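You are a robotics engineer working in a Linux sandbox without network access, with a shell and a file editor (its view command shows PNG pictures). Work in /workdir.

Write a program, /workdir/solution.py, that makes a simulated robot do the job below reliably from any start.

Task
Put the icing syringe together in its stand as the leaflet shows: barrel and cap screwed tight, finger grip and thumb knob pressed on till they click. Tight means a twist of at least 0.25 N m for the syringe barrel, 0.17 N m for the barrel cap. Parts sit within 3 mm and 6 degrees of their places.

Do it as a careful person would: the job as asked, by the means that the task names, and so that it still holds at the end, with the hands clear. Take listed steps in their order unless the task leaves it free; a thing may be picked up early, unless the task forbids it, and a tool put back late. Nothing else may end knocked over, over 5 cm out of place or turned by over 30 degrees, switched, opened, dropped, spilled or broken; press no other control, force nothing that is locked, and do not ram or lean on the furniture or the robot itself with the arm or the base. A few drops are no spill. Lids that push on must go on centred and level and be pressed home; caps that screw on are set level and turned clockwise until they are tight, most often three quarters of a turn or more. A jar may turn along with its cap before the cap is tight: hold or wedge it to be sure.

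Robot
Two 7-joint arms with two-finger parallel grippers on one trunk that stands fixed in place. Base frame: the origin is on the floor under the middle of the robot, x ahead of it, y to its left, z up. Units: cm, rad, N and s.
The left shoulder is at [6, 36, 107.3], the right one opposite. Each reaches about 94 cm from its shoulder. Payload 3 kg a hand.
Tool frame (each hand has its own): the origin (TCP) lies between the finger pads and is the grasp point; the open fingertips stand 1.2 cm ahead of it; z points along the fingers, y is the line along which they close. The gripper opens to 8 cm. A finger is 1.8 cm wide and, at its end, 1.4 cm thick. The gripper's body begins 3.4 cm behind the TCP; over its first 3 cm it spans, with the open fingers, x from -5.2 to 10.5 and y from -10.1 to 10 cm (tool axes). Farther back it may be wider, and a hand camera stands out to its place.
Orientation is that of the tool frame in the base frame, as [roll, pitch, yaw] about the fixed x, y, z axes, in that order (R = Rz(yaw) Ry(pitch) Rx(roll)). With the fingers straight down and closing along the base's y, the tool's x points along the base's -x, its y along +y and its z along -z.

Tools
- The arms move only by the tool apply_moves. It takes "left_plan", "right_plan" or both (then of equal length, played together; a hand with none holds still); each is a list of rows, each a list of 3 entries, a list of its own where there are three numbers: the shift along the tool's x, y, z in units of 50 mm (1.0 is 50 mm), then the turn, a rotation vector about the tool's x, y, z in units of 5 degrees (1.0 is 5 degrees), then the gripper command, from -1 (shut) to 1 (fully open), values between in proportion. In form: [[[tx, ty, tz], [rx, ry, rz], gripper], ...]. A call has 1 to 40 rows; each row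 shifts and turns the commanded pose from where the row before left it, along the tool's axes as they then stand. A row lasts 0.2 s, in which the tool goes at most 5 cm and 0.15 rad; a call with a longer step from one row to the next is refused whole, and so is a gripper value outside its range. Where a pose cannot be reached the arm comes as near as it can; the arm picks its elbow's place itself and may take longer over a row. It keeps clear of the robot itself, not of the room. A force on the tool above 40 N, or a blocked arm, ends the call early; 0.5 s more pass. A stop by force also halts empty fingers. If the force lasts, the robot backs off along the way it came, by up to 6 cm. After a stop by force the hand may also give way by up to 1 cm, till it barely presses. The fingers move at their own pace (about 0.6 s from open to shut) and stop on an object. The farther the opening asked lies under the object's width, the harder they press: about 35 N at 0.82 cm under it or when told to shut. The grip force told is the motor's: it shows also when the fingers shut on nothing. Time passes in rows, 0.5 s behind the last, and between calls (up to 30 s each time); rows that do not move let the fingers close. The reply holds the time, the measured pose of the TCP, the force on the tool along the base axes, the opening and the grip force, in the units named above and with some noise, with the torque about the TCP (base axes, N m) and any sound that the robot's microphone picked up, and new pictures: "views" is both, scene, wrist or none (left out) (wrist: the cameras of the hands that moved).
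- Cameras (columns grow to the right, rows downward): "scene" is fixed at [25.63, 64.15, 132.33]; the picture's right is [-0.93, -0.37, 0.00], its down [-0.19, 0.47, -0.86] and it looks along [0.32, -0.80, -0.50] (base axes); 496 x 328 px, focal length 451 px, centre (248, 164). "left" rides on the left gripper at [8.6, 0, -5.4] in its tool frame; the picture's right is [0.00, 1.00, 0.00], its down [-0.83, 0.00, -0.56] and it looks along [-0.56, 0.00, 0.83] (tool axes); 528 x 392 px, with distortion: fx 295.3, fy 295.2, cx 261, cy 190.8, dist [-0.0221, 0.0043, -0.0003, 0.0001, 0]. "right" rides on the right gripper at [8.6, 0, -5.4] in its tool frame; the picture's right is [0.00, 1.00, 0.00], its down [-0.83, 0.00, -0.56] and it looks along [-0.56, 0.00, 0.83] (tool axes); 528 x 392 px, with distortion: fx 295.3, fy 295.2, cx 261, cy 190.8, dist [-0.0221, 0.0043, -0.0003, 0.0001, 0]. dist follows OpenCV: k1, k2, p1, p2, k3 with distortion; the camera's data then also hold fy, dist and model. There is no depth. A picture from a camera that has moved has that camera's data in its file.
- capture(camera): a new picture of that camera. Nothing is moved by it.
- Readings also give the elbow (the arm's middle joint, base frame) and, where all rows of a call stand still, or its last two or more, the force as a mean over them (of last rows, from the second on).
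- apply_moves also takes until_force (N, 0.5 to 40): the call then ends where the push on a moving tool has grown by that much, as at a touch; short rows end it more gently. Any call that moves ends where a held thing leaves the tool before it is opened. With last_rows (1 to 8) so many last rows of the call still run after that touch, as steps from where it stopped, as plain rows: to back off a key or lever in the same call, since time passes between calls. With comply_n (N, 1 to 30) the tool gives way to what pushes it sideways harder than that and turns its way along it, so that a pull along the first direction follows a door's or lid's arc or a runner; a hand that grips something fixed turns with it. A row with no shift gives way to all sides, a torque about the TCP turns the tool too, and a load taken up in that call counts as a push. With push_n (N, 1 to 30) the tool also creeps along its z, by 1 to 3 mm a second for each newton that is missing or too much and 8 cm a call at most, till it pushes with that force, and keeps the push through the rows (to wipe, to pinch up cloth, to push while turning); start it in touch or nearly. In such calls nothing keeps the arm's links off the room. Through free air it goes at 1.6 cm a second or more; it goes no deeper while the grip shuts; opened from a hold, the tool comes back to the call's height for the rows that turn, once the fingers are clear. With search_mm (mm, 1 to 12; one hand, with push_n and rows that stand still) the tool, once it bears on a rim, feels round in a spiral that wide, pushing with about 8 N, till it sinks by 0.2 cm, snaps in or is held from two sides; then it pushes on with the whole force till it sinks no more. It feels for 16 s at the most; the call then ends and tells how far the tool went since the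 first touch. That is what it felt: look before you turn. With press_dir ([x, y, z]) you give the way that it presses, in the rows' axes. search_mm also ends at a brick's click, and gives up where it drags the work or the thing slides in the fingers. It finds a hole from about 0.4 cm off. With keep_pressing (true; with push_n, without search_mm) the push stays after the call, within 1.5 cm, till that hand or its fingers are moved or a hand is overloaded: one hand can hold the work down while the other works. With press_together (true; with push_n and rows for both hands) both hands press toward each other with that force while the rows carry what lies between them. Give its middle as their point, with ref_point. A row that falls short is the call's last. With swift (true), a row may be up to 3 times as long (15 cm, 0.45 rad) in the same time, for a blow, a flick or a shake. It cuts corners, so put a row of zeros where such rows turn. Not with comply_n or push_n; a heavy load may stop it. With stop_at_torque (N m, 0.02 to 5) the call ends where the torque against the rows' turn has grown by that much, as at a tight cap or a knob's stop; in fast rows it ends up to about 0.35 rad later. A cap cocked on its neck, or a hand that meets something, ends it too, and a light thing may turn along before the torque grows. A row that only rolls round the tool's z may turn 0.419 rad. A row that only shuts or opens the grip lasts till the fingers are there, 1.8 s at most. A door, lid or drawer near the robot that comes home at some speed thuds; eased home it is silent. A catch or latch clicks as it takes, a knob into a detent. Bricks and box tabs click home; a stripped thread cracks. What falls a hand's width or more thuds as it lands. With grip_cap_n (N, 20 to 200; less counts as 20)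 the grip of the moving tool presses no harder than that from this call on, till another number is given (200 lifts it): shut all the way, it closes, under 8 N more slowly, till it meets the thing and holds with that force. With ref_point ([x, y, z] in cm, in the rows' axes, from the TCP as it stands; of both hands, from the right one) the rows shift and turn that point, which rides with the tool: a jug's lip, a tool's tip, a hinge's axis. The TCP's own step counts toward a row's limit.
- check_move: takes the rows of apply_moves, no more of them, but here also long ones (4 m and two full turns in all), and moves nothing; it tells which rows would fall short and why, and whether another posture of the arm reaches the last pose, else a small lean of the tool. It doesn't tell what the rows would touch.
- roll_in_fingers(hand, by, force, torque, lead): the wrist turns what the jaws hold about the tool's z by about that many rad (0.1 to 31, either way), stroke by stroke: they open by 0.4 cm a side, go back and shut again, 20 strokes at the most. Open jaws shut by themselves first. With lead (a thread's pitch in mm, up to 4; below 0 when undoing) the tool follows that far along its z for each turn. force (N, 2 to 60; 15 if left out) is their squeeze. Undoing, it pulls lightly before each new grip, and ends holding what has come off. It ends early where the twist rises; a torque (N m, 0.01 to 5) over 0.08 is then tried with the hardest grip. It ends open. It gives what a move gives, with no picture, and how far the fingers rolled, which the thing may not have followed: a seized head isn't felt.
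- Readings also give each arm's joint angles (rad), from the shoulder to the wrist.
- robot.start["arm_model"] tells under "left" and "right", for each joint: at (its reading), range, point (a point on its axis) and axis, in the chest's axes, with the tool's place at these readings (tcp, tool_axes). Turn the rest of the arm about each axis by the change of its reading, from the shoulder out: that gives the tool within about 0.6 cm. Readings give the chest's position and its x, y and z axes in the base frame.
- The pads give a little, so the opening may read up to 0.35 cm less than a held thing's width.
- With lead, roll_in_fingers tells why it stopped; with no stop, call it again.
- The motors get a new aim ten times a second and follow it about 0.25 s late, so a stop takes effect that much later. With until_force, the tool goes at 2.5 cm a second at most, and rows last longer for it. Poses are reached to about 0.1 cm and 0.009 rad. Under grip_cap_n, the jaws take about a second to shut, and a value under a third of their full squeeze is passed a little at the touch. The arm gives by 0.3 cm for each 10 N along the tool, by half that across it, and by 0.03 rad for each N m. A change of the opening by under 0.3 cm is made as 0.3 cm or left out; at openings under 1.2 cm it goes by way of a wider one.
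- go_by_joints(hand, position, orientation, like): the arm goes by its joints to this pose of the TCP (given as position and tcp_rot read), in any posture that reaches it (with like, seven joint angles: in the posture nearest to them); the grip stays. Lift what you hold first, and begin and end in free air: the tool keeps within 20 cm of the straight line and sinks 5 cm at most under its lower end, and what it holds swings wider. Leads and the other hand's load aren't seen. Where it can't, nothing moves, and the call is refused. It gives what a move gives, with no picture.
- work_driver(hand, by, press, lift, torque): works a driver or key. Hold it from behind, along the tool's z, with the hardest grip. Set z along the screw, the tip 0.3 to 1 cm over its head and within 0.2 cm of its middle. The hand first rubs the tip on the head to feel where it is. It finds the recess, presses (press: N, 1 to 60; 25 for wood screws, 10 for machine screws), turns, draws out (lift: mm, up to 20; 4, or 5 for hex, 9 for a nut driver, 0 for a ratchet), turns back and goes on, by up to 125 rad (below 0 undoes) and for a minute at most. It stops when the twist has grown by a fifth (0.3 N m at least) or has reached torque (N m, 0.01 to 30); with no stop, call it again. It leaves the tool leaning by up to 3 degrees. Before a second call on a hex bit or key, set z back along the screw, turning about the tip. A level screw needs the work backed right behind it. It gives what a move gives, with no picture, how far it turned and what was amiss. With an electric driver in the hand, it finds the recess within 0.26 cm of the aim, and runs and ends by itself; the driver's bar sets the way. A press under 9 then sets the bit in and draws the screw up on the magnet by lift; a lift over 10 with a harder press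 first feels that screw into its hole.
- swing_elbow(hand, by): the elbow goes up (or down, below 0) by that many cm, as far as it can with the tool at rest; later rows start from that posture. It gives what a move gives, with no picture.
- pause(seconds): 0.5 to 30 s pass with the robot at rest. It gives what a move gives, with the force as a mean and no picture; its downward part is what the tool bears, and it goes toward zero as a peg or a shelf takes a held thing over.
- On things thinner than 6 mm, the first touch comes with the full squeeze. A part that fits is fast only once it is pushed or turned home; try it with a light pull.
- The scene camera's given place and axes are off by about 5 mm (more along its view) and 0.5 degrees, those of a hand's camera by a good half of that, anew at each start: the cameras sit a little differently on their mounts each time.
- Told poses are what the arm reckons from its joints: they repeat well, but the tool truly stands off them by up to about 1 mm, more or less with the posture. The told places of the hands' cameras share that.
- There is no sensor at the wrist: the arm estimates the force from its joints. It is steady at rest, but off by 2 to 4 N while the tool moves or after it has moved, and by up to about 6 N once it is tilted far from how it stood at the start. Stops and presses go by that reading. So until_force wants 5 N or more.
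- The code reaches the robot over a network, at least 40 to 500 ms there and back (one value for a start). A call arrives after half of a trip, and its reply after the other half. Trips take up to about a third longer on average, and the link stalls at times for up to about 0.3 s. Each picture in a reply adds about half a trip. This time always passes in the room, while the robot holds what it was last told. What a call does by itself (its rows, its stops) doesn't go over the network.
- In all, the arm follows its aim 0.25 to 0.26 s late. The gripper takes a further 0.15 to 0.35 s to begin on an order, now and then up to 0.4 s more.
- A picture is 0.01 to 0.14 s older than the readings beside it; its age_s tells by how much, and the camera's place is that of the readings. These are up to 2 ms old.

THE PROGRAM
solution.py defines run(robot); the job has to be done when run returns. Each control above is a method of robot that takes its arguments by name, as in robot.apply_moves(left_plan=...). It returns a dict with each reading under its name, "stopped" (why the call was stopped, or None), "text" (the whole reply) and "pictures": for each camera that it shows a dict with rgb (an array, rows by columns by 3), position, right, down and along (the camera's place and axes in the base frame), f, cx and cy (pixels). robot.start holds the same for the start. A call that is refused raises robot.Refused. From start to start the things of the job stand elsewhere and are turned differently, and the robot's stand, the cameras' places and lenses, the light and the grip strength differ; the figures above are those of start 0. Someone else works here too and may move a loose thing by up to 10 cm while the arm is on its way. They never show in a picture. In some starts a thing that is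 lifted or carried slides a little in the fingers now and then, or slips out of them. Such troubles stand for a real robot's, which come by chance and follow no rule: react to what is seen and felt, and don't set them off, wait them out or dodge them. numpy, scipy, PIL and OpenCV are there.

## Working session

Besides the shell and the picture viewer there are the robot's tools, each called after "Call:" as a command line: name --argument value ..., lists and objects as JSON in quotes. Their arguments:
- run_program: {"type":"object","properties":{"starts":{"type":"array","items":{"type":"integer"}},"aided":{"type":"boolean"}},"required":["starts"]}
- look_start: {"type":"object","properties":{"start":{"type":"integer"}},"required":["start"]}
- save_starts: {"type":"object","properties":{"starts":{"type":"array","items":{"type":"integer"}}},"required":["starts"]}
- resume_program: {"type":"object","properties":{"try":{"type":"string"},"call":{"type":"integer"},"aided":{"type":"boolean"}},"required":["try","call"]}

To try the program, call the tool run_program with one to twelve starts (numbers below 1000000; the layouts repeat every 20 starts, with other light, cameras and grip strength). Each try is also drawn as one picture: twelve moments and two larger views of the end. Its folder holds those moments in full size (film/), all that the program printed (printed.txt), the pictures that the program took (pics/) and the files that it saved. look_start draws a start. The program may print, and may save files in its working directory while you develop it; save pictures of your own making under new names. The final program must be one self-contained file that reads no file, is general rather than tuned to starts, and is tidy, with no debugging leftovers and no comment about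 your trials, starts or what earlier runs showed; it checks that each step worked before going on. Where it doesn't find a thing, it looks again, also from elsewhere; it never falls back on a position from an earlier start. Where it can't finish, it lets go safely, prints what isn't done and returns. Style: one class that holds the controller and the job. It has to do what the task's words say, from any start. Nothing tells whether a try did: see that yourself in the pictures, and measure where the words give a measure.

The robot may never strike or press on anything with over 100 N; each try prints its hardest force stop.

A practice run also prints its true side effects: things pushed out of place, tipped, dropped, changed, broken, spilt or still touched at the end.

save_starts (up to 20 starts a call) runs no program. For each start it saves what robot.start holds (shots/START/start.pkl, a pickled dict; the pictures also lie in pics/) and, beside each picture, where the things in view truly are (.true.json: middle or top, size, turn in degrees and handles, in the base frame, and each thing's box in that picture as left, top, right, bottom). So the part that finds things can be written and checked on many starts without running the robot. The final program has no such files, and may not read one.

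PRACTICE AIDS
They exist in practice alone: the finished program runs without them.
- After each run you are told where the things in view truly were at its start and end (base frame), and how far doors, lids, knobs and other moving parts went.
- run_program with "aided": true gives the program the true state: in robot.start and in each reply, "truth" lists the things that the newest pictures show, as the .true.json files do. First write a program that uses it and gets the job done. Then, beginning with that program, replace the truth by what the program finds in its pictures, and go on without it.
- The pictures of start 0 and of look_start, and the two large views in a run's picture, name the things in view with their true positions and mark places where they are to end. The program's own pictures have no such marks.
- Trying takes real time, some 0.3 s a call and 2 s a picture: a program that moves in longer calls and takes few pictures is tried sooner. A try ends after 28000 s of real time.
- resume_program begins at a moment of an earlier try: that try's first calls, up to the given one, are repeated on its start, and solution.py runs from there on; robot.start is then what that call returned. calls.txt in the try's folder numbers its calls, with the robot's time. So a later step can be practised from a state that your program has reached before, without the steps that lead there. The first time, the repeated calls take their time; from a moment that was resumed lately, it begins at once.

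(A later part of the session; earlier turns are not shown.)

```bash
cd /workdir; head -c 28000 src/5_job.py
```

```text
# ---------------------------------------------------------------- the job

def part(seat, mouth, holds, squeeze, slant=0, touch=6, short=0.35):
    """seat, mouth: heights of its bottom over the table when it is home, and when it can first meet the rest.
    holds: (height of the gripped spot, how far the TCP stays behind it, width); the first is the one to put it in with,
    at up to slant degrees off its axis. It goes down till the force touch, and may then be short of its seat by short."""
    return Record(seat=seat, mouth=mouth, holds=holds, squeeze=squeeze, slant=slant, touch=touch, short=short)


PARTS = {  # in the leaflet's order
    'ring': part(5.6, 6.5, [(1.65, 0.75, 5.0), (1.05, 0.6, 5.0)], 30, slant=30, touch=8),
    'nozzle': part(3.0, 6.0, [(5.2, 0.75, 2.08), (4.6, 0.5, 2.08)], 25, slant=75, short=1.4),
    'seal': part(7.6, 8.7, [(0.4, 1.0, 4.0)], 20, touch=24, short=0.5),
    'barrel': part(6.87, 8.7, [(8.5, 0.5, 3.94), (7.0, 0.4, 3.94)], 32, short=1.9),
    'plunger': part(8.7, 16.9, [(11.4, 0.3, 1.0), (7.0, 0.5, 1.0), (4.5, 0.4, 1.0)], 25),
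    'cap': part(15.7, 22.2, [(2.45, 0.85, 2.0), (0.8, 0.6, 5.0)], 200, short=1.1),
    'grip': part(17.3, 22.2, [(0.85, 0.85, 3.0)], 200, short=0.7),
    'knob': part(21.2, 22.2, [(1.0, 0.5, 2.8)], 200, short=0.6),
}
THREAD = 900  # degrees from where a thread takes to where it is home
FINGER_GAP = 1.2
SURE, FAIR = 0.48, 0.33  # shares of a model's edges that a picture bears out


class SyringeJob:
    """One hand works at a time while the other is parked. A step that fails raises RuntimeError and is tried again."""

    def __init__(self, robot):
        self.robot, self.now = robot, robot.start
        self.arms = {hand: make_arm(robot.start, hand) for hand in SIDE}
        self.cameras = {hand: Record(mount=np.eye(4), wood=None) for hand in SIDE}
        self.openings, self.hand = dict.fromkeys(SIDE, 8.0), 'right'
        self.things, self.leaflets, self.table, self.backdrop = {}, [], None, height_map(())
        self.load, self.seated, self.turned = None, {}, {'barrel': 0, 'cap': 0}
        self.failures, self.chance = 0, np.random.default_rng(0)

    # ------------------------------------------------------------ moving

    def reading(self, name):
        return np.array(self.now[f'{self.hand}_{name}'])

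    def tool(self, hand=None):
        hand = hand or self.hand
        return frame(self.now[hand + '_position'], Rotation.from_euler('xyz', self.now[hand + '_tcp_rot']).as_matrix())

    def rows(self, poses):
        steps = np.linalg.inv([self.tool(), *poses[:-1]]) @ poses
        grip = self.openings[self.hand] / 4 - 1
        return [[(s[:3, 3] / 5).tolist(), (np.degrees(log(s[:3, :3])) / 5).tolist(), grip] for s in steps]

    def rolls(self, degrees, count):
        return [[[0, 0, 0], [0, 0, float(degrees) / count / 5], self.openings[self.hand] / 4 - 1]] * count

    def send(self, rows, **options):
        self.now = self.robot.apply_moves(**{self.hand + '_plan': rows}, **options)
        if self.load and self.reading('opening') < 0.85 * self.load.width - 0.35:
            self.things.pop(self.load.name, None)
            name, self.load = self.load.name, None
            raise RuntimeError(f'the {name} slipped out of the fingers')

    def line(self, start, goal, step):
        """Poses after start up to goal, a row apart."""
        a, b = stance(self.arms[self.hand], np.array([start, goal]))
        change = b - a
        count = max(np.linalg.norm(change[:3]) / step, (np.linalg.norm(change[3:5]) + abs(change[5])) / 0.135)
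        return pose_of(np.linspace(a, b, int(count) + 2)[1:])

    def move(self, poses):
        for first in range(0, len(poses), 40):
            chunk = poses[first:first + 40]
            self.send(self.rows(chunk))
            miss = np.linalg.inv(chunk[-1]) @ self.tool()
            if self.now['stopped'] or np.linalg.norm(miss[:3, 3]) > 0.5 or np.linalg.norm(log(miss[:3, :3])) > 0.03:
                raise RuntimeError('the arm did not get where it was sent')

    def rise(self, by):
        """Straight up, slowly at first."""
        clear = raised(self.tool(), 1.5)
        self.move(np.concatenate([self.line(self.tool(), clear, 0.8), self.line(clear, raised(clear, by - 1.5), 3)]))

    def settle(self, goal):
        """Goes to a pose closely; a last short step downward takes the joints out of their dead band."""
        for _ in range(3):
            self.move(np.concatenate([self.line(self.tool(), raised(goal, 0.3), 2.5), [goal]]))
            if np.linalg.norm((self.tool() - goal)[:2, 3]) < 0.06:
                return

    def descend(self, goal, force):
        """Goes down gently, till the goal or till it bears with this force."""
        poses = self.line(self.tool(), goal, 0.4)
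        for first in range(0, len(poses), 40):
            self.send(self.rows(poses[first:first + 40]), until_force=force)
            if self.now['stopped']:
                return

    def set_opening(self, opening):
        self.openings[self.hand] = min(opening, 8.0)
        self.send(self.rolls(0, 1))

    def close_on(self, width, squeeze):
        self.openings[self.hand] = 0
        self.send(self.rolls(0, 1), grip_cap_n=squeeze)
        if abs(self.reading('opening') - width + 0.1) > 0.4:
            self.set_opening(width + FINGER_GAP)
            raise RuntimeError('the fingers did not close on the part')

    def release(self):
        width, self.load = self.load.width, None
        self.set_opening(width + FINGER_GAP)

    def maps(self, without=()):
        heights = height_map([t for name, t in self.things.items() if name not in without], self.backdrop)
        return [widened(heights, margin) for margin in MARGINS]

    def cloud(self):
        if not self.load:
            return hand_cloud(self.openings[self.hand])
        return np.concatenate([hand_cloud(self.load.width), apply(self.load.hold, SHAPES[self.load.name].skin[::2])]).astype(np.float32)

    def rate(self, hand, poses, cloud, maps):
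        """What each pose costs in room, joint margins and way to go; infinite where it cannot be taken."""
        cost = np.array([np.inf, 3, 1.2, 0.4, 0])[clearance(poses, cloud, maps)]
        free, arm = np.flatnonzero(cost < np.inf), self.arms[hand]
        if len(free):
            start, goals = stance(arm, self.tool(hand)), stance(arm, poses[free])
            joints = np.tile(self.now[hand + '_joint angles'], (len(free), 1))
            for share in np.arange(1, 9) / 8:
                joints, missing, points = follow(arm, joints, pose_of(start + share * (goals - start)), 2 if share < 1 else 10)
            margin = np.minimum(joints - arm.limits[:, 0], arm.limits[:, 1] - joints - (0, 0, 0, 0.1, 0, 0, 0)).min(1)
            forearm = np.linspace(points[:, 4], points[:, 3], 6)
            free_arm = (forearm[..., 2] - 7 > cv2.dilate(maps[0], np.ones((45, 45)))[map_cells(forearm)]).all(0)
            cost[free] += np.where((missing < 0.003) & (margin > 0.1) & free_arm, 6 * ramp(-margin, -0.5, 0) ** 2, np.inf)
            cost[free] += 0.2 * abs(goals[:, 5] - start[5]) + 0.05 * np.maximum(0, -arm.side * goals[:, 1] - 10)
        return cost + self.failures * self.chance.random(len(poses))

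    def travel(self, goal):
        """Goes to a pose by the lowest way that is clear: straight, over the top, or round by the table's front."""
        start, cloud, maps = self.tool(), self.cloud(), self.maps()
        ends = clearance(np.array([start, goal]), cloud, maps)
        a, b = stance(self.arms[self.hand], np.array([start, goal]))
        ways = [(None, None)] + [(height, front) for front in (None, 42) for height in np.arange(max(a[2], b[2]), 116, 2.5)]
        for height, front in ways:
            corners = np.array([a, b] if front is None else [a, a, b, b])
            if height:
                corners[:, 2] = height
            if front:
                corners[1:3, 0] = np.minimum(corners[1:3, 0], front)
            corners = pose_of(corners)
            crossing = np.concatenate([self.line(p, q, 1.2) for p, q in zip(corners, corners[1:])])
            if clearance(crossing, cloud, maps).min() < (4 if height else max(3, ends.min())):
                continue
            corners = [start, *corners, goal]
            poses = np.concatenate([self.line(p, q, 3.5 if self.load else 4.3) for p, q in zip(corners, corners[1:])
                                    if abs(p - q).max() > 1e-4] or [[goal]])
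            sparse = poses[::-1][::len(poses) // 40 + 1][::-1]
            if 'fall short' not in self.robot.check_move(**{self.hand + '_plan': self.rows(sparse)})['text']:
                return self.move(poses)
        raise RuntimeError('there is no clear way for the arm')

    def park(self):
        side = SIDE[self.hand]
        self.travel(pointing_down((36, 44 * side, 108), -40 * side))

    def use(self, hand):
        if hand != self.hand:
            self.park()
            self.hand = hand

    # ------------------------------------------------------------ looking

    def look(self):
        picture = self.robot.capture(camera=self.hand)['pictures'][self.hand]
        return make_view(picture, self.cameras[self.hand], float(self.reading('opening')), self.tool())

    def look_twice(self, pose, point):
        """Two views of a point under the hand: one from turned aside, and one from over this pose."""
        cloud, maps = self.cloud(), self.maps()
        lifts = np.array([0, 3, 6, 10])
        above = np.array([raised(pose, lift) for lift in lifts])
        last = above[np.argmin(self.rate(self.hand, above, cloud, maps) + 0.1 * lifts)]
        choices = np.array(list(product((80, -80, 55, -55, 30, -30), lifts)))
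        aside = np.array([raised(spun(pose, point, spin), lift) for spin, lift in choices])
        cost = self.rate(self.hand, aside, cloud, maps) + 40 / abs(choices[:, 0]) + 0.1 * choices[:, 1]
        views = []
        for goal in [aside[cost.argmin()], last] if cost.min() < np.inf else [last]:
            self.travel(goal)
            views.append(self.look())
        return views

    def look_round(self, point, distance, count):
        """Views of a point from well different sides."""
        yaws, tilts = np.array(list(product(range(0, 360, 20), (-10, -25)))).T
        poses = pointing_down((0, 0, 0), yaws, tilts)
        poses[:, :3, 3] = point - poses[:, :3, :3] @ (np.array([8.6, 0, -5.4]) + distance * np.array([-0.56, 0, 0.83]))
        cost, chosen, views = self.rate(self.hand, poses, self.cloud(), self.maps()), [], []
        while len(chosen) < count and cost.min() < np.inf:
            chosen.append(cost.argmin())
            cost[abs(wrap(yaws - yaws[chosen[-1]])) < 70] = np.inf
        now, then = (stance(self.arms[self.hand], p)[..., 5] for p in (self.tool(), poses[chosen]))
        for i in np.argsort(then)[::1 if not chosen or now < then.mean() else -1]:
            self.travel(poses[chosen[i]])
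            views.append(self.look())
        return views

    def sweep(self):
        """Views of the whole table from above, with both hands."""
        views = []
        for hand in sorted(SIDE, key=lambda hand: hand != self.hand):
            self.use(hand)
            self.openings[hand] = 8.0
            for y in (50, 34, 18, 2) if hand == 'left' else (-36, -20, -4, 12):
                self.travel(pointing_down((53, y, 110), -90 * SIDE[hand], -22) @ frame((-8.6, 0, 5.4)))
                views.append(self.look())
        return views

    def others(self, name):
        known = [thing for other, thing in self.things.items() if other != name and (name, other) != ('seal', 'holder')]
        if self.load:
            known.append(make_thing(self.load.name, self.tool() @ self.load.hold))
        return self.leaflets + known

    def search(self, name, views, least=FAIR):
        """Looks for a thing in these views and notes its place; tells whether it is there."""
        grounds = (PEG_HEIGHT, 0) if name == 'seal' else (0,)
        thing = search(name, views, self.others(name), self.table, grounds=grounds,
                       model=self.stack_shape() if name == 'stand' else None)
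        if thing is None or thing.match < least or thing.score < 0.6 * FAIR:
            return False
        self.things[name] = thing
        self.complete(name, views)
        return True

    def complete(self, name, views):
        """What the outline alone does not tell: the barrel's top end, and how the seal's holder lies."""
        thing, holder = self.things[name], self.things.get('holder')
        if name == 'barrel' and barrel_upside(thing, views, self.others(name)) < -1:
            thing.pose = thing.pose @ frame((0, 0, 10), turn(X, 180))
        if name == 'seal' and thing.pose[2, 3] > TABLE + PEG_HEIGHT - 0.3:
            if not holder or np.linalg.norm((apply(holder.pose, -HOLDER_PEG * X) - thing.pose[:3, 3])[:2]) > 1:
                self.things['holder'] = find_holder(thing, views, self.others('holder'))

    def find(self, name):
        """Looks for a thing whose place is not known: round the hand, then over the whole table."""
        self.things.pop(name, None)
        if self.load:
            self.lay_aside()
        self.openings[self.hand] = 8.0
        ahead = self.tool()[:3, 3] * (1, 1, 0) + TABLE * Z
        for views in (lambda: self.look_round(ahead, 32, 2), self.sweep):
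            views = views()
            self.review(views)
            if name in self.things or self.search(name, views):
                return
        raise RuntimeError(f'the {name} is not to be seen')

    def review(self, views, but=None):
        """Checks the things that these views show well, and looks anew for those that are no longer in their places."""
        gone = []
        for name, thing in self.things.items():
            if name not in ('holder', but):
                trial = make_thing(name, thing.pose, thing.slack, thing.shape)
                fit([trial], views, self.others(name), (3, 1.5))
                if trial.shown > 0.7 and trial.match < 0.8 * FAIR:
                    gone.append(name)
        for name in gone:
            self.search(name, views, SURE)

    def track(self, name, views):
        """Measures a thing in close views; tells whether it was where it had been thought to be."""
        thing = self.things[name]
        before = thing.pose
        fit([thing], views, self.others(name), (7, 4.5, 3, 2, 1.5, 1, 0.8))
        if thing.match < SURE and not self.search(name, views, max(thing.match + 0.03, FAIR)) and thing.match < FAIR:
            self.find(name)
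            return False
        self.complete(name, views)
        self.review(views, but=name)
        change = np.linalg.inv(before) @ self.things[name].pose
        return np.linalg.norm(apply(change, thing.shape.middle) - thing.shape.middle) < 0.8 and np.linalg.norm(log(change[:3, :3])) < 0.3

    def check_hold(self, view):
        """Measures how the load sits in the fingers, for it may have slid or swung."""
        load, best = self.load, None
        for slide, swing in product((0, 0.5, 1.0, 1.6), (0, 12, -12)):
            pose = frame((0, 0, -slide)) @ view.tool @ frame(axes=turn(Y, swing)) @ load.hold
            trial = make_thing(load.name, pose, (0.2, 0.02, 0.2, 0.3, 3, 0.3))
            fit([trial], [view], (), (7, 4.5, 3, 2, 1.5, 1), axes=view.tool[:3, :3])
            if best is None or trial.match > best.match + 0.03:
                best = trial
            if best.match > SURE:
                break
        if best.match > FAIR:
            load.hold = np.linalg.inv(view.tool) @ best.pose

    def survey(self):
        """Finds the table, the leaflets and the parts, and measures how the cameras sit on the hands."""
        self.hand = 'right'
        self.use('left')
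        views = self.sweep()
        for camera in self.cameras.values():
            camera.wood = wood_chroma([v for v in views if v.camera is camera])
        self.map_room(views)
        if not self.search('stand', views, 0.2):
            self.find('stand')
        for name in ('ring', 'cap', 'knob'):
            self.search(name, views, 0.2)
        close = []
        for hand in ('right', 'left'):
            self.use(hand)
            round_ = self.look_round(self.things['stand'].pose[:3, 3] + 4 * Z, 23, 3)
            self.search('stand', round_[-1:], 0.3)
            close += round_
        for _ in range(2):
            fit(list(self.things.values()), views + close, self.leaflets, (5, 4, 3, 2, 1.5, 1, 0.8), list(self.cameras.values()))
        self.things = {'stand': self.things['stand']}
        for name in ('ring', 'cap', 'knob', 'barrel', 'plunger', 'grip', 'nozzle', 'seal'):
            self.search(name, views)
        self.map_room(views)

    def map_room(self, views):
        """The table's top, and a height map of what is not part of the job: leaflets, wall and clutter."""
        wood, seen = wood_cells(views)
        self.table, self.leaflets = table_top(wood), find_leaflets(views, wood, seen)
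        heights = widened(height_map(self.leaflets), 0.75)
        for leaflet in self.leaflets:
            heights[map_cells(leaflet.pose[:3, 3] + 7.25 * X)[0]:] = TABLE + 100
        known = widened(height_map(self.things.values(), heights), 1.5)[map_cells(CELLS)] > TABLE + 1
        clutter = (cv2.erode(self.table.astype(np.uint8), np.ones((5, 5))) > 0) & seen & (wood < 0.4) & ~known
        for height in np.arange(1.5, 12, 1.5):
            cells = map_cells(CELLS[clutter])
            heights[cells] = np.maximum(heights[cells], TABLE + height + 0.5)
            clutter &= wood_cells(views, height)[0] < 0.4
        self.backdrop = np.where(heights > TABLE + 0.1, heights, np.float32(TABLE))

    # ------------------------------------------------------------ taking parts up

    def grasps(self, name):
        """The ways to pinch a part across its axis from above, cheapest first."""
        thing, spec, period = self.things[name], PARTS[name], LOOKS[name][1]
        maps, own, found = self.maps([name]), [widened(height_map([thing]), 0.15)], []
        spins = np.arange(0, 360, period) + (30 if period == 60 else 0) if period else heading(thing.pose[2]) + np.arange(0, 360, 15)
        slants, spins = np.array(list(product(range(-165, 181, 15), spins))).T
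        for kind, (height, behind, width) in enumerate(spec.holds):
            grasps = frame(height * Z, turn(Z, spins) @ turn(Y, slants) @ DOWN) @ frame(-behind * Z)
            poses, cloud = thing.pose @ grasps, hand_cloud(width + FINGER_GAP)
            index = np.flatnonzero((poses[:, 2, 2] < -0.4) & (abs(poses[:, 2, 1]) < 0.55))
            index = index[clearance(poses[index], cloud, own) > 0]
            for hand in SIDE:
                cost = self.rate(hand, poses[index], cloud, maps) + 0.3 * (hand != self.hand) + 6 * abs(poses[index, 2, 1])
                cost += 2 * (1 + poses[index, 2, 2])
                found += [Record(hand=hand, grasp=grasps[i], slant=slants[i], kind=kind, width=width, cost=c, rest=None)
                          for i, c in zip(index, cost) if c < np.inf]
        return sorted(found, key=lambda grasp: grasp.cost)

    def seat_pose(self, name, spin):
        """Where a part belongs, turned by spin about the stand's axis."""
        stand, spec = self.things['stand'].pose, PARTS[name]
        return frame((*apply(stand, spec.mouth * Z)[:2], TABLE + spec.seat), turn(Z, heading(stand[:3, 0]) + spin))

    def seat_spin(self, name, hand, hold, width):
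        """The best turn at which a hand can put in a part held like this, and its cost."""
        spins, spec = np.arange(0, 360, LOOKS[name][1] or 15), PARTS[name]
        if name == 'grip':  # its wings go across two flats, as near as can be to the way the leaflet shows them
            spins = spins + 60 * round((90 - heading(self.things['stand'].pose[:3, 0])) / 60)
        poses = np.array([raised(self.seat_pose(name, spin), 1) for spin in spins]) @ np.linalg.inv(hold)
        cloud, maps = hand_cloud(width + FINGER_GAP), self.maps(['stand', name])
        cost = self.rate(hand, poses, cloud, maps) + self.rate(hand, raised(poses, spec.mouth - spec.seat + 2), cloud, maps)
        cost[clearance(poses, cloud, [widened(height_map([self.things['stand']]), 0.15)]) == 0] = np.inf
        return spins[cost.argmin()], cost.min() / 2

    def free_spots(self, name, count=6):
        """Places on the table with room round them, near the stand."""
        taken = height_map([t for other, t in self.things.items() if other != name], self.backdrop)[map_cells(CELLS)] > TABLE + 0.2
        room = cv2.distanceTransform((~taken).astype(np.uint8), cv2.DIST_L2, 5) * CELL
        inland = cv2.distanceTransform(self.table.astype(np.uint8), cv2.DIST_L2, 5) * CELL
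        stand = self.things['stand'].pose[:2, 3] if 'stand' in self.things else self.tool()[:2, 3]
        score = np.minimum(room, 9) + np.minimum(inland, 7) - 0.1 * np.linalg.norm(CELLS - stand, axis=-1) - 0.3 * ramp(CELLS[..., 0], 55, 75) * 20
        score[(room < 4) | (inland < 4)] = -9
        return [(CELLS[cell], (score.max() - score[cell]) / 3) for cell in peaks(score, count, 6) if score[cell] > -9]

    def rest_pose(self, name, hand, hold, width, tilt, spots):
        """The best pose in which a hand can set down a part held like this, tilted so about the fingers' line, and its cost."""
        axes = turn(Z, np.arange(0, 360, 20))[:, None] @ turn(Y, [tilt, -tilt] if tilt else [0]) @ turn(Z, 90 - heading(hold[1]))
        axes, model = axes.reshape(-1, 3, 3), SHAPES[name]
        shifts = np.c_[-(axes @ model.middle)[:, :2], TABLE - (model.skin @ axes[0, 2]).min() * np.ones(len(axes))]
        rests = np.concatenate([frame(shifts + (*spot, 0), axes) for spot, _ in spots])
        cost = self.rate(hand, rests @ np.linalg.inv(hold), hand_cloud(width + FINGER_GAP), self.maps([name]))
        cost += np.repeat([extra for _, extra in spots], len(axes))
        for i in np.argsort(cost)[:8]:
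            own = widened(height_map([make_thing(name, rests[i])]), 0.15)
            if clearance(rests[[i]] @ np.linalg.inv(hold), hand_cloud(width + FINGER_GAP), [own])[0]:
                return rests[i], cost[i]
        return None, np.inf

    def plan_grasp(self, name):
        """The grasp to take: one to put the part in with, or else one to set it down in a better pose."""
        spec, kinds = PARTS[name], {}
        for grasp in self.grasps(name):
            kinds.setdefault((grasp.hand, grasp.kind, grasp.slant), grasp)
        best, least = None, np.inf
        for grasp in sorted(kinds.values(), key=lambda grasp: grasp.cost + abs(grasp.slant) / 15):
            cost = grasp.cost + abs(grasp.slant) / 15
            if grasp.kind == 0 and abs(grasp.slant) <= spec.slant and cost < least:
                cost += self.seat_spin(name, grasp.hand, np.linalg.inv(grasp.grasp), grasp.width)[1]
                best, least = (grasp, cost) if cost < least else (best, least)
        spots = [] if best else self.free_spots(name)
        for tilt in (64, 90) if name == 'nozzle' else (0, 15, 90):
            for grasp in list(kinds.values())[:12] if spots else ():
                if grasp.cost < least:
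                    rest, cost = self.rest_pose(name, grasp.hand, np.linalg.inv(grasp.grasp), grasp.width, tilt, spots)
                    if grasp.cost + cost < least:
                        best, least, grasp.rest = grasp, grasp.cost + cost, tilt
            if best:
                return best
        raise RuntimeError(f'there is no way to grasp the {name}')

    def pick(self, name):
        """Takes a part up; returns the grasp."""
        for _ in range(4):
            for needed in ('stand', name):
                if needed not in self.things:
                    self.find(needed)
            plan, thing = self.plan_grasp(name), self.things[name]
            self.use(plan.hand)
            self.openings[self.hand] = plan.width + FINGER_GAP
            if self.track(name, self.look_twice(raised(thing.pose @ plan.grasp, 8), middle_of(thing))):
                goal = self.things[name].pose @ plan.grasp
                if clearance(goal[None], self.cloud(), self.maps([name]))[0]:
                    break
        else:
            raise RuntimeError(f'the {name} is not where it seemed to be')
        self.settle(raised(goal, 2.5))
        self.descend(goal, 7)
        if np.linalg.norm((self.tool() - goal)[:3, 3]) > 0.3:
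            raise RuntimeError(f'the fingers met something on their way to the {name}')
        self.close_on(plan.width, PARTS[name].squeeze)
        hold = np.linalg.inv(plan.grasp)
        hold[[0, 2], 3] -= (np.linalg.inv(goal) @ self.tool())[[0, 2], 3]
        self.load = Record(name=name, width=plan.width, hold=hold)
        del self.things[name]
        self.rise(3)
        return plan

    def set_down(self, tilt):
        """Sets the load down on a free spot of the table."""
        load = self.load
        rest, cost = self.rest_pose(load.name, self.hand, load.hold, load.width, tilt, self.free_spots(load.name))
        if cost == np.inf:
            raise RuntimeError(f'there is no place to set the {load.name} down')
        self.travel(raised(rest, 3) @ np.linalg.inv(load.hold))
        self.check_hold(self.look())
        self.settle(raised(rest, 1) @ np.linalg.inv(load.hold))
        self.descend(raised(rest, -0.5) @ np.linalg.inv(load.hold), 5)
        self.release()
        self.things[load.name] = make_thing(load.name, rest, TUMBLED if tilt else RESTING)
        self.rise(6)

    def lay_aside(self):
        self.set_down(64 if self.load.name == 'nozzle' else 0)

    # ------------------------------------------------------------ putting parts in

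    def stack_shape(self):
        """The stand with the parts that are in it."""
        return shape(SOLIDS['stand'] + [apply(place, solid) for name, place in self.seated.items() for solid in SOLIDS[name]])

    def note_seated(self, name, spin):
        self.seated[name] = frame(PARTS[name].seat * Z, turn(Z, spin))
        if name == 'barrel':
            self.seated['seal'] = frame(6.3 * Z)
        self.things['stand'].shape = self.stack_shape()

    def rod_tip(self, views):
        """Where the plunger's tip is; its rod may lean a little."""
        rod = make_thing('rod', self.things['stand'].pose @ frame(22.15 * Z), (0.2, 0.2, 0.1, 1, 1, 1))
        fit([rod], views, (), (6, 4, 2.5, 1.5, 1))
        return rod.pose[:2, 3]

    def insert(self, name):
        """Brings the held part over the stand and lowers it till it bears; returns its turn in the stand."""
        spec, load = PARTS[name], self.load
        for _ in range(3):
            spin, cost = self.seat_spin(name, self.hand, load.hold, load.width)
            if cost == np.inf:
                self.lay_aside()
                raise RuntimeError(f'this hand cannot put the {name} in')
            over = raised(self.seat_pose(name, spin), spec.mouth - spec.seat + (4.2 if name == 'nozzle' else 2.5))
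            views = self.look_twice(over @ np.linalg.inv(load.hold), over[:3, 3])
            self.check_hold(views[-1])
            if self.track('stand', views) or not self.load:
                break
        if not self.load:
            raise RuntimeError('the stand was moved')
        seat = self.seat_pose(name, spin)
        if name in ('cap', 'knob'):
            seat[:2, 3] = self.rod_tip(views)
        goal = seat @ np.linalg.inv(load.hold)
        self.settle(raised(goal, spec.mouth - spec.seat + 0.6))
        self.descend(raised(goal, -0.4 - spec.touch / 30), spec.touch)
        if self.height_over_seat() > spec.short and self.failures:
            self.send(self.rolls(0, 4), push_n=10, search_mm=3, press_dir=(-self.tool()[2, :3]).tolist())
            self.descend(raised(self.tool(), -self.height_over_seat() - 0.5), spec.touch)
        if self.height_over_seat() > spec.short:
            raise RuntimeError(f'the {name} did not go in')
       
```

```bash
cd /workdir; tail -c +27800 src/5_job.py; cat dev/wrap.py; cat tools/build.sh; cat tools/worlds.py; cat /tmp/t3.py; cat /tmp/r2.sh
```

```text
       self.descend(raised(self.tool(), -self.height_over_seat() - 0.5), spec.touch)
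        if self.height_over_seat() > spec.short:
            raise RuntimeError(f'the {name} did not go in')
        return spin

    def height_over_seat(self):
        return (self.tool() @ self.load.hold)[2, 3] - TABLE - PARTS[self.load.name].seat

    def press_home(self):
        """Presses the held part on till it clicks; tells whether it did."""
        for force in (28, 34):
            self.descend(raised(self.tool(), -0.5 - force / 30), force)
            if 'snap' in self.now['text']:
                return True
        return False

    def mount(self, name):
        """Fetches a part and puts it in its place."""
        for _ in range(5):
            if self.load:
                break
            rest = self.pick(name).rest
            if rest is not None:
                self.set_down(rest)
        else:
            raise RuntimeError(f'the {name} could not be brought upright')
        spin = self.insert(name)
        if name == 'barrel':  # it has to press the seal in before its thread takes
            self.send(self.rolls(0, 12), push_n=27)
        if name in ('grip', 'knob'):
            self.clicked = self.press_home()
        self.note_seated(name, spin)
        if name in self.turned:
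            self.load = None
        else:
            self.release()
            self.rise(8)
            self.look()

    def twist(self, rows, width, push):
        """Turns what the fingers hold while pressing the stand onto the table, and lets go; returns the twist that it bore."""
        self.send(self.rolls(0, 4) + rows, push_n=push, press_dir=(-self.tool()[2, :3]).tolist())
        loaded = self.steady_twist()
        self.set_opening(width + FINGER_GAP)
        return loaded - self.steady_twist()

    def steady_twist(self):
        self.now = self.robot.pause(seconds=0.5)
        return self.reading('wrist_torque')[2]

    def stroke(self, name, degrees, push):
        """One clockwise stroke of the wrist on a part that stands in its thread; returns the twist at its end."""
        spec, limits = PARTS[name], np.degrees(self.arms[self.hand].limits[6])
        height, behind, width = spec.holds[0]
        if self.openings[self.hand]:
            wrist = np.degrees(self.reading('joint angles')[6])
            if wrist + degrees > limits[1] - 20:
                back = wrist - max(limits[0] + 25, limits[1] - 20 - max(degrees, 160))
                self.send(self.rolls(-back, int(back / 23) + 1))
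            yaw = heading(-self.tool()[:3, 0])
            lift = height + behind + spec.seat + 0.3 * max(0, THREAD - self.turned[name]) / 360
            self.settle(pointing_down((*self.axis, TABLE + lift), yaw))
            self.close_on(width, spec.squeeze)
        degrees = min(degrees, limits[1] - 15 - np.degrees(self.reading('joint angles')[6]))
        twist = self.twist(self.rolls(degrees, int(degrees / (15 if degrees > 45 else 5)) + 1), width, push)
        self.turned[name] += degrees
        self.axis = self.tool()[:2, 3]
        return twist

    def tighten(self, name):
        firm = 0
        if name == 'barrel':
            while firm < 2:
                if self.turned[name] > 2 * THREAD:
                    raise RuntimeError('the barrel does not get tight')
                left = THREAD - 30 - self.turned[name]
                fast = left > 20 and not firm
                firm = firm + 1 if self.stroke(name, min(left, 260) if fast else 15 if firm else 35, 12 if fast else 18) > 0.33 else 0
        else:
            while self.turned[name] < THREAD + 30:
                self.stroke(name, max(40, min(THREAD + 40 - self.turned[name], 260)), 7)
            self.rise(7)
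            self.tighten_cap()
        self.rise(8)
        self.look()

    def tighten_cap(self):
        """The boss slips in the fingers before the cap is tight, so the last bit is done by the rim, with the hand aslant."""
        height, behind, width = PARTS['cap'].holds[1]
        yaws, tilts = np.array(list(product(range(0, 360, 15), (-60, -70, 60, 70)))).T
        self.openings[self.hand] = width + FINGER_GAP
        axis = self.seat_pose('cap', 0)[:3, 3] + height * Z
        self.track('stand', self.look_twice(self.tool(), axis))
        axis = self.seat_pose('cap', 0)[:3, 3] + height * Z
        poses = pointing_down(axis, yaws, tilts) @ frame(-0.3 * Z)
        cloud, maps = self.cloud(), self.maps(['stand'])
        cost = self.rate(self.hand, poses, cloud, maps) + self.rate(self.hand, spun(poses, axis, -20), cloud, maps)
        cost[clearance(poses, cloud, [widened(height_map([self.things['stand']]), 0.3)]) == 0] = np.inf
        if cost.min() == np.inf:
            raise RuntimeError("the cap's rim is out of reach")
        start, firm = poses[cost.argmin()], 0
        self.travel(raised(start, 8))
        self.settle(raised(start, 2))
        self.descend(start, 7)
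        for _ in range(12):
            self.settle(start)
            self.close_on(width, 20)
            orbit = np.array([spun(self.tool(), axis, -degrees) for degrees in range(3, 16, 3)])
            firm = firm + 1 if self.twist(self.rows(orbit), width, 12) > 0.25 else 0
            if firm == 2:
                return
        raise RuntimeError('the cap does not get tight')

    # ------------------------------------------------------------ the whole

    def attempt(self, step, *arguments):
        """Does a step; after a failure it draws back and tries again, a little differently."""
        for self.failures in range(6):
            try:
                return step(*arguments)
            except (RuntimeError, self.robot.Refused) as error:
                trouble = error
                self.draw_back()
        raise RuntimeError(trouble)

    def draw_back(self):
        if not self.load and not self.openings[self.hand]:
            self.set_opening(self.reading('opening') + FINGER_GAP)
        self.rise(5)

    def run(self):
        self.attempt(self.survey)
        for name in PARTS:
            self.attempt(self.mount, name)
            if name in self.turned:
                self.axis = self.tool()[:2, 3]
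                self.attempt(self.tighten, name)
        self.park()


def run(robot):
    SyringeJob(robot).run()

# ======== development only: logging ========
import time as _time, pickle as _pickle, traceback as _tb, sys as _sys
_log=open('log.txt','w'); _depth=[0]; _rec=open('replies.pkl','wb')
_NAME={'stand':'syringe stand','ring':'nozzle ring','nozzle':'star nozzle','seal':'silicone seal','barrel':'syringe barrel','plunger':'syringe plunger','cap':'barrel cap','grip':'finger grip','knob':'thumb knob','holder':'nozzle holder'}
def _p(*a): print(' '*_depth[0]+' '.join(str(x) for x in a),file=_log,flush=True)
def _r(v,n=2): return np.round(np.array(v,float),n).tolist()
class _Robot:
    def __init__(s,r): s.r=r; s.start=r.start; s.Refused=r.Refused; s.truth={}; s.n=0; s.pics=0; s.t=0; s.keep(r.start)
    def keep(s,rep):
        for t in rep.get('truth') or []: s.truth[t['name']]=t
        s.t=rep.get('time',s.t)
        _pickle.dump({k:({c:{a:b for a,b in p.items() if a!='rgb'} for c,p in v.items()} if k=='pictures' else v) for k,v in rep.items()},_rec); _rec.flush()
    def __getattr__(s,name):
        def call(**k):
            s.n+=1
            try: rep=getattr(s.r,name)(**k)
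            except s.Refused as e: _p('REFUSED',name,e); _pickle.dump(str(e),_rec); raise
            s.keep(rep)
            if name=='capture': s.pics+=1; _p('#%d picture %d'%(s.n,s.pics))
            elif name=='check_move':
                if 'fall short' in rep['text']: _p('#%d check'%s.n,rep['text'][:200].replace('\n',' '))
            elif name=='apply_moves':
                h='left' if 'left_plan' in k else 'right'; o={a:b for a,b in k.items() if 'plan' not in a and a!='press_dir'}
                heard=[l for l in rep['text'].split('\n') if l.startswith('heard') or 'search' in l.lower()]
                if o or rep['stopped'] or heard: _p('#%d t%.0f'%(s.n,rep['time']),o,rep[h+'_position'],'F',rep[h+'_wrist_force'],'op',rep[h+'_opening'],(rep['stopped'] or '')[:110],heard or '')
            return rep
        return call
def _desc(job,t):
    o='%s at %s tilt %.1f yaw %.1f m %.2f sh %.2f'%(t.name,_r(middle_of(t)),angle(t.pose[:3,2],Z),heading(t.pose[:3,0]),t.match,t.shown)
    tr=job.robot.truth.get(_NAME.get(t.name))
    if tr: o+=' | true %s t%d y%d'%(tr['centre'],tr['tilt'],tr['yaw'])
    return o
def _wrap(name):
    f=getattr(SyringeJob,name)
    def g(job,*a,**k):
        args=[x for x in a if isinstance(x,(str,int,float))]; t0=_time.process_time()
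        loud=name in('survey','mount','pick','insert','set_down','tighten','tighten_cap','find','draw_back','press_home','confirm','hand_over','hunt')
        if loud: _p('>',name,*args,'t%.0f cpu%.0f #%d'%(job.robot.t,t0,job.robot.n),job.hand); _depth[0]+=1
        old=job.load.hold if job.load else None
        try: out=f(job,*a,**k)
        except Exception as e:
            if not getattr(e,'told',0):
                e.told=1; _p('!!',name,repr(e))
                if not isinstance(e,RuntimeError): _p(_tb.format_exc())
            raise
        finally:
            if loud: _depth[0]-=1
        dt='(%.1fs)'%(_time.process_time()-t0)
        if name in('track','search'): _p(name,out,_desc(job,job.things[a[0]]) if a[0] in job.things else a[0],dt)
        elif name=='plan_grasp': _p('plan',out.hand,'kind',out.kind,'slant',out.slant,'cost %.1f'%out.cost,'rest',out.rest,dt)
        elif name=='check_hold':
            d=job.load.hold@np.linalg.inv(old); m=SHAPES[job.load.name].middle
            _p('hold change',_r(apply(job.load.hold,m)-apply(old,m)),_r(np.degrees(log(d[:3,:3])),1),'m',_r(_last[-3:]),_desc(job,make_thing(job.load.name,job.tool()@job.load.hold)))
        elif name in('twist','rod_tip','height_over_seat','press_home','confirm'): _p(name,_r(out),job.turned if name=='twist' else '')
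        elif name=='survey':
            for h,c in job.cameras.items(): _p(h,_r(c.mount[:3,3]),_r(np.degrees(log(c.mount[:3,:3]))))
        elif name=='mount':
            tr=job.robot.truth.get(_NAME[a[0]]); _p('mounted',a[0],tr and (tr['centre'],tr['tilt'],tr['foot_top_z']))
        return out
    setattr(SyringeJob,name,g)
_last=[]; _fit=fit
def fit(things,*a,**k):
    _fit(things,*a,**k); _last.append(things[0].match)
for _n in [n for n in vars(SyringeJob) if n[0]!='_' and callable(getattr(SyringeJob,n))]: _wrap(_n)
_run=run
def run(robot):
    r=_Robot(robot)
    try: _run(r)
    except Exception as e: print('CRASH',repr(e)); _p('CRASH',_tb.format_exc())
    _p('END t%.0f cpu%.0f pics %d'%(r.t,_time.process_time(),r.pics))
# sh tools/build.sh [dev]
cd /workdir; cat src/[1-9]_*.py > solution.py; if [ "$1" = dev ]; then cat dev/wrap.py $2 >> solution.py; fi; python -c "import ast;ast.parse(open('solution.py').read())"; wc -l solution.py
import sys,time,pickle,glob; sys.path[:0]=['/workdir/tools']
exec(''.join(open(f).read() for f in sorted(glob.glob('/workdir/src/[1-9]_*.py'))))
from data import *
def views_of(S,cams):
    out=[]
    for s in S:
        h=s['cam']; rd=s['rd']; out.append(make_view(s['pic'],cams[h],rd[h+'_opening'],frame(rd[h+'_position'],Rotation.from_euler('xyz',rd[h+'_tcp_rot']).as_matrix())))
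    return out
def world(s,fresh=False):
    st=pickle.load(open('/workdir/shots/%d/start.pkl'%s,'rb')); job=SyringeJob(Record(start=st)); f='/tmp/world%d.pkl'%s
    job.now=dict(st)
    for h,a in job.arms.items():
        q=np.array([st[h+'_joint angles']]); g=pointing_down((36,44*a.side,108),-40*a.side); s0,s1=stance(a,job.tool(h)),stance(a,g)
        for u in np.linspace(0,1,12): q,e,_=follow(a,q,pose_of(s0+u*(s1-s0))[None],4)
        job.now[h+'_joint angles']=q[0].tolist(); job.now[h+'_position']=g[:3,3].tolist(); job.now[h+'_tcp_rot']=Rotation.from_matrix(g[:3,:3]).as_euler('xyz').tolist()
    import os
    if os.path.exists(f) and not fresh:
        th,lf,job.table,job.backdrop=pickle.load(open(f,'rb')); job.things={n:make_thing(n,p) for n,p in th.items()}; job.leaflets=[make_thing('leaflet',p) for p in lf]; return job
    S=shots(s); A=views_of(S,job.cameras); job.cameras['right'].wood=wood_chroma(A[2:5]); job.cameras['left'].wood=wood_chroma(A[8:11]); V=A[2:5]+A[8:11]
    job.map_room(V)
    for n in('stand','ring','cap','knob'): job.search(n,V,0.2)
    fit(list(job.things.values()),A[2:],job.leaflets,(5,4,3,2,1.5,1,.8),list(job.cameras.values()))
    job.things={'stand':job.things['stand']}
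    for n in ('ring', 'cap', 'knob', 'barrel', 'plunger', 'grip', 'nozzle', 'seal'): job.search(n,V)
    if s==0: job.things['plunger']=make_thing('plunger',frame((*alltruth(S)['syringe plunger']['centre'][:2],74)))
    job.map_room(V)
    pickle.dump(({n:t.pose for n,t in job.things.items()},[t.pose for t in job.leaflets],job.table,job.backdrop),open(f,'wb')); return job
if __name__=='__main__':
  for s in map(int,sys.argv[1:]):
    job=world(s); o=''; t0=time.time()
    for n in PARTS:
        try:
            g=job.plan_grasp(n); o+='%s %s%d/%d %.1f%s  '%(n[:4],g.hand[0],g.kind,g.slant,g.cost,'' if g.rest is None else ' R%d'%g.rest)
        except (RuntimeError,KeyError) as e: o+=n+' FAIL %r  '%e
        job.things.pop(n,None); job.note_seated(n,0)
    print(s,'%.0fs'%(time.time()-t0),o,flush=True)
import sys; sys.path[:0]=['/workdir/tools']
from worlds import *
G=np.stack(np.meshgrid(*(MAP_CORNER[i]+MAP_CELL*np.arange(MAP_SIZE[i]) for i in(0,1)),indexing='ij'),-1)
def leaf(T):
    H=np.full(MAP_SIZE,74,np.float32)
    for n in('syringe leaflet','turntable leaflet'):
        t=T[n]; al,bk=np.moveaxis((G-t['centre'][:2])@turn(Z,t['yaw'])[:2,:2],-1,0)
        H=np.where((abs(al)<21)&(bk>-7.25),np.maximum(H,74+(bk+7.25)*28.7/14.5),H)
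    H[G[...,0]>max(T[n]['centre'][0] for n in('syringe leaflet','turntable leaflet'))+7.25]=200
    return H.astype(np.float32)
def touches(pose,opening,pts):
    b=np.array([(s.min((0,1)),s.max((0,1))) for s in hand_solids(opening)[:6]])
    L=((pts[None]-np.arange(0,5,.4)[:,None,None]*Z).reshape(-1,3)-pose[:3,3])@pose[:3,:3]
    return ((L[:,None]>b[:,0]-.12)&(L[:,None]<b[:,1]+.12)).all(-1).any()
rng=np.random.default_rng(0)
for s,n in eval(sys.argv[1]):
    job=world(s); T=alltruth(shots(s))
    for k in PARTS:
        if k==n: break
        job.things.pop(k,None); job.note_seated(k,0)
    th=job.things[n]; H=height_map([t for k,t in job.things.items() if k!=n],leaf(T)); maps=[widened(H,m) for m in(0,.25,.5,.75,1,1.5)]
    print(s,n,middle_of(th).round(1),'axis',th.pose[:3,2].round(2),'leaf front',T['syringe leaflet']['centre'][0]-7.25,'ends',T['syringe leaflet']['centre'][1]+21,T['turntable leaflet']['centre'][1]-21)
    pts=apply(th.pose,th.shape.skin[::3])
    for gam in (0,15,30):
      for hold in PARTS[n].holds+([(5,.5,3.94)] if n=='barrel' else []):
        N=30000; th_=rng.uniform(-180,180,N); ph=rng.uniform(0,360,N); ga=rng.uniform(-gam,gam,N); b=rng.uniform(0.3,0.9,N)
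        P=th.pose@frame(hold[0]*Z,turn(Z,ph)@turn(X,ga)@turn(Y,th_)@DOWN)@frame(-b[:,None]*Z)
        i=np.flatnonzero((P[:,2,2]<-.2)&(abs(P[:,2,1])<.6))[:2500]; op=hold[2]/np.cos(np.radians(gam))+1.8*np.tan(np.radians(gam))+0.9+(0.6 if n=='ring' else 0)
        cl=hand_cloud(op); c=clearance(P[i],cl,maps); out=None
        for j in np.argsort(-c)[:60]:
            if c[j] and not touches(P[i[j]],op,pts):
                r=[job.rate(h,P[i[[j]]],cl,[maps[0]]*4)[0] for h in SIDE]
                if min(r)<np.inf: out='level %d (n=%d) slant %.0f gam %.0f b %.1f z %s y %s'%(c[j],(c==c[j]).sum(),th_[i[j]],ga[i[j]],b[i[j]],P[i[j],:3,2].round(2),P[i[j],:3,1].round(2)); break
        print('   gam',gam,hold,out,flush=True)
export OMP_NUM_THREADS=1 OPENBLAS_NUM_THREADS=1; python $1 0 1 2 3 4 5 6 7 8 9 > /tmp/a.txt 2>&1 & python $1 10 11 12 13 14 15 16 17 18 19 > /tmp/b.txt 2>&1; wait; cat /tmp/a.txt /tmp/b.txt
```

```bash
cd /workdir; sh tools/build.sh dev
```

```text
1293 solution.py
```

Call:
run_program --starts '[0,5]' --aided true

```text
start 0: the program ran to its end; ended at 304 s after 227 calls; force stops 1, the hardest at 73 N; side effects: none; picture: runs/020_start0/film.png
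truly, at the start (base frame, cm): syringe stand middle [62.7, -2.8, 77.2], turned -88.0 degrees; nozzle ring middle [55.6, 10.5, 75.1], turned 36.0 degrees; star nozzle middle [48.7, 2.9, 76.8], turned 87.0 degrees; silicone seal middle [65.5, 20.8, 78.4], turned -79.0 degrees; syringe plunger middle [78.5, -25.6, 80.7], turned -179.0 degrees; syringe barrel middle [63.9, -19.5, 76.0], turned 81.0 degrees; barrel cap middle [52.6, -18.3, 75.4], turned 94.0 degrees; finger grip middle [49.9, -8.6, 75.3], turned -160.0 degrees; thumb knob middle [52.9, -25.0, 74.9], turned -157.0 degrees; nozzle holder middle [66.2, 17.3, 76.2], turned -79.0 degrees
truly, at the end (base frame, cm): syringe stand middle [62.7, -2.8, 77.2], turned -88.0 degrees; nozzle ring middle [62.8, -2.8, 80.6], turned 92.0 degrees; star nozzle middle [62.8, -2.9, 79.8], turned 46.0 degrees; silicone seal middle [62.8, -2.9, 81.1], turned -85.0 degrees; syringe plunger middle [78.5, -25.6, 80.7], turned -179.0 degrees; syringe barrel middle [70.4, 6.1, 75.9], turned 32.0 degrees; barrel cap middle [52.6, -18.3, 75.4], turned 94.0 degrees; finger grip middle [49.9, -8.6, 75.3], turned -160.0 degrees; thumb knob middle [52.9, -25.0, 74.9], turned -157.0 degrees; syringe leaflet middle [81.6, 1.4, 88.3], turned -91.0 degrees; nozzle holder middle [66.2, 17.3, 76.2], turned -79.0 degrees; roller cage middle [59.5, 38.4, 74.9], turned -72.0 degrees
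CRASH RuntimeError(RuntimeError('the fingers did not close on the part'))

start 5: the program ran to its end; ended at 359 s after 246 calls; force stops 0; side effects: none; picture: runs/020_start5/film.png
truly, at the start (base frame, cm): syringe stand middle [64.0, -8.0, 77.2], turned -90.0 degrees; nozzle ring middle [50.8, 2.2, 75.1], turned -178.0 degrees; star nozzle middle [57.8, 2.5, 75.7], turned 31.0 degrees; silicone seal middle [65.5, 11.2, 78.4], turned -102.0 degrees; syringe plunger middle [67.8, -25.0, 80.7], turned -106.0 degrees; syringe barrel middle [59.3, -33.0, 76.0], turned 45.0 degrees; barrel cap middle [70.7, -17.9, 75.4], turned -92.0 degrees; finger grip middle [54.0, 12.1, 75.3], turned 10.0 degrees; thumb knob middle [50.9, -29.5, 74.9], turned -63.0 degrees; nozzle holder middle [64.8, 7.7, 76.2], turned -102.0 degrees; syringe leaflet middle [81.9, -8.0, 88.3], turned -90.0 degrees; roller cage middle [59.5, 33.4, 74.9], turned -72.0 degrees; turntable leaflet middle [81.8, 47.5, 88.3], turned -90.0 degrees
truly, at the end (base frame, cm): syringe stand middle [64.0, -8.0, 77.2], turned -90.0 degrees; nozzle ring middle [63.9, -8.0, 80.6], turned -150.0 degrees; star nozzle middle [63.9, -8.0, 79.8], turned 61.0 degrees; silicone seal middle [63.9, -8.0, 81.4], turned -104.0 degrees; syringe plunger middle [67.8, -25.0, 80.7], turned -106.0 degrees; syringe barrel middle [67.4, -15.4, 75.9], turned -68.0 degrees; barrel cap middle [70.6, -18.9, 75.4], turned -93.0 degrees; finger grip middle [54.0, 12.1, 75.3], turned 10.0 degrees; thumb knob middle [50.9, -29.5, 74.9], turned -63.0 degrees; syringe leaflet middle [81.9, -8.0, 88.3], turned -90.0 degrees; nozzle holder middle [64.8, 7.7, 76.2], turned -102.0 degrees; roller cage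 middle [59.5, 33.4, 74.9], turned -72.0 degrees
CRASH RuntimeError(RuntimeError('the fingers did not close on the part'))
```

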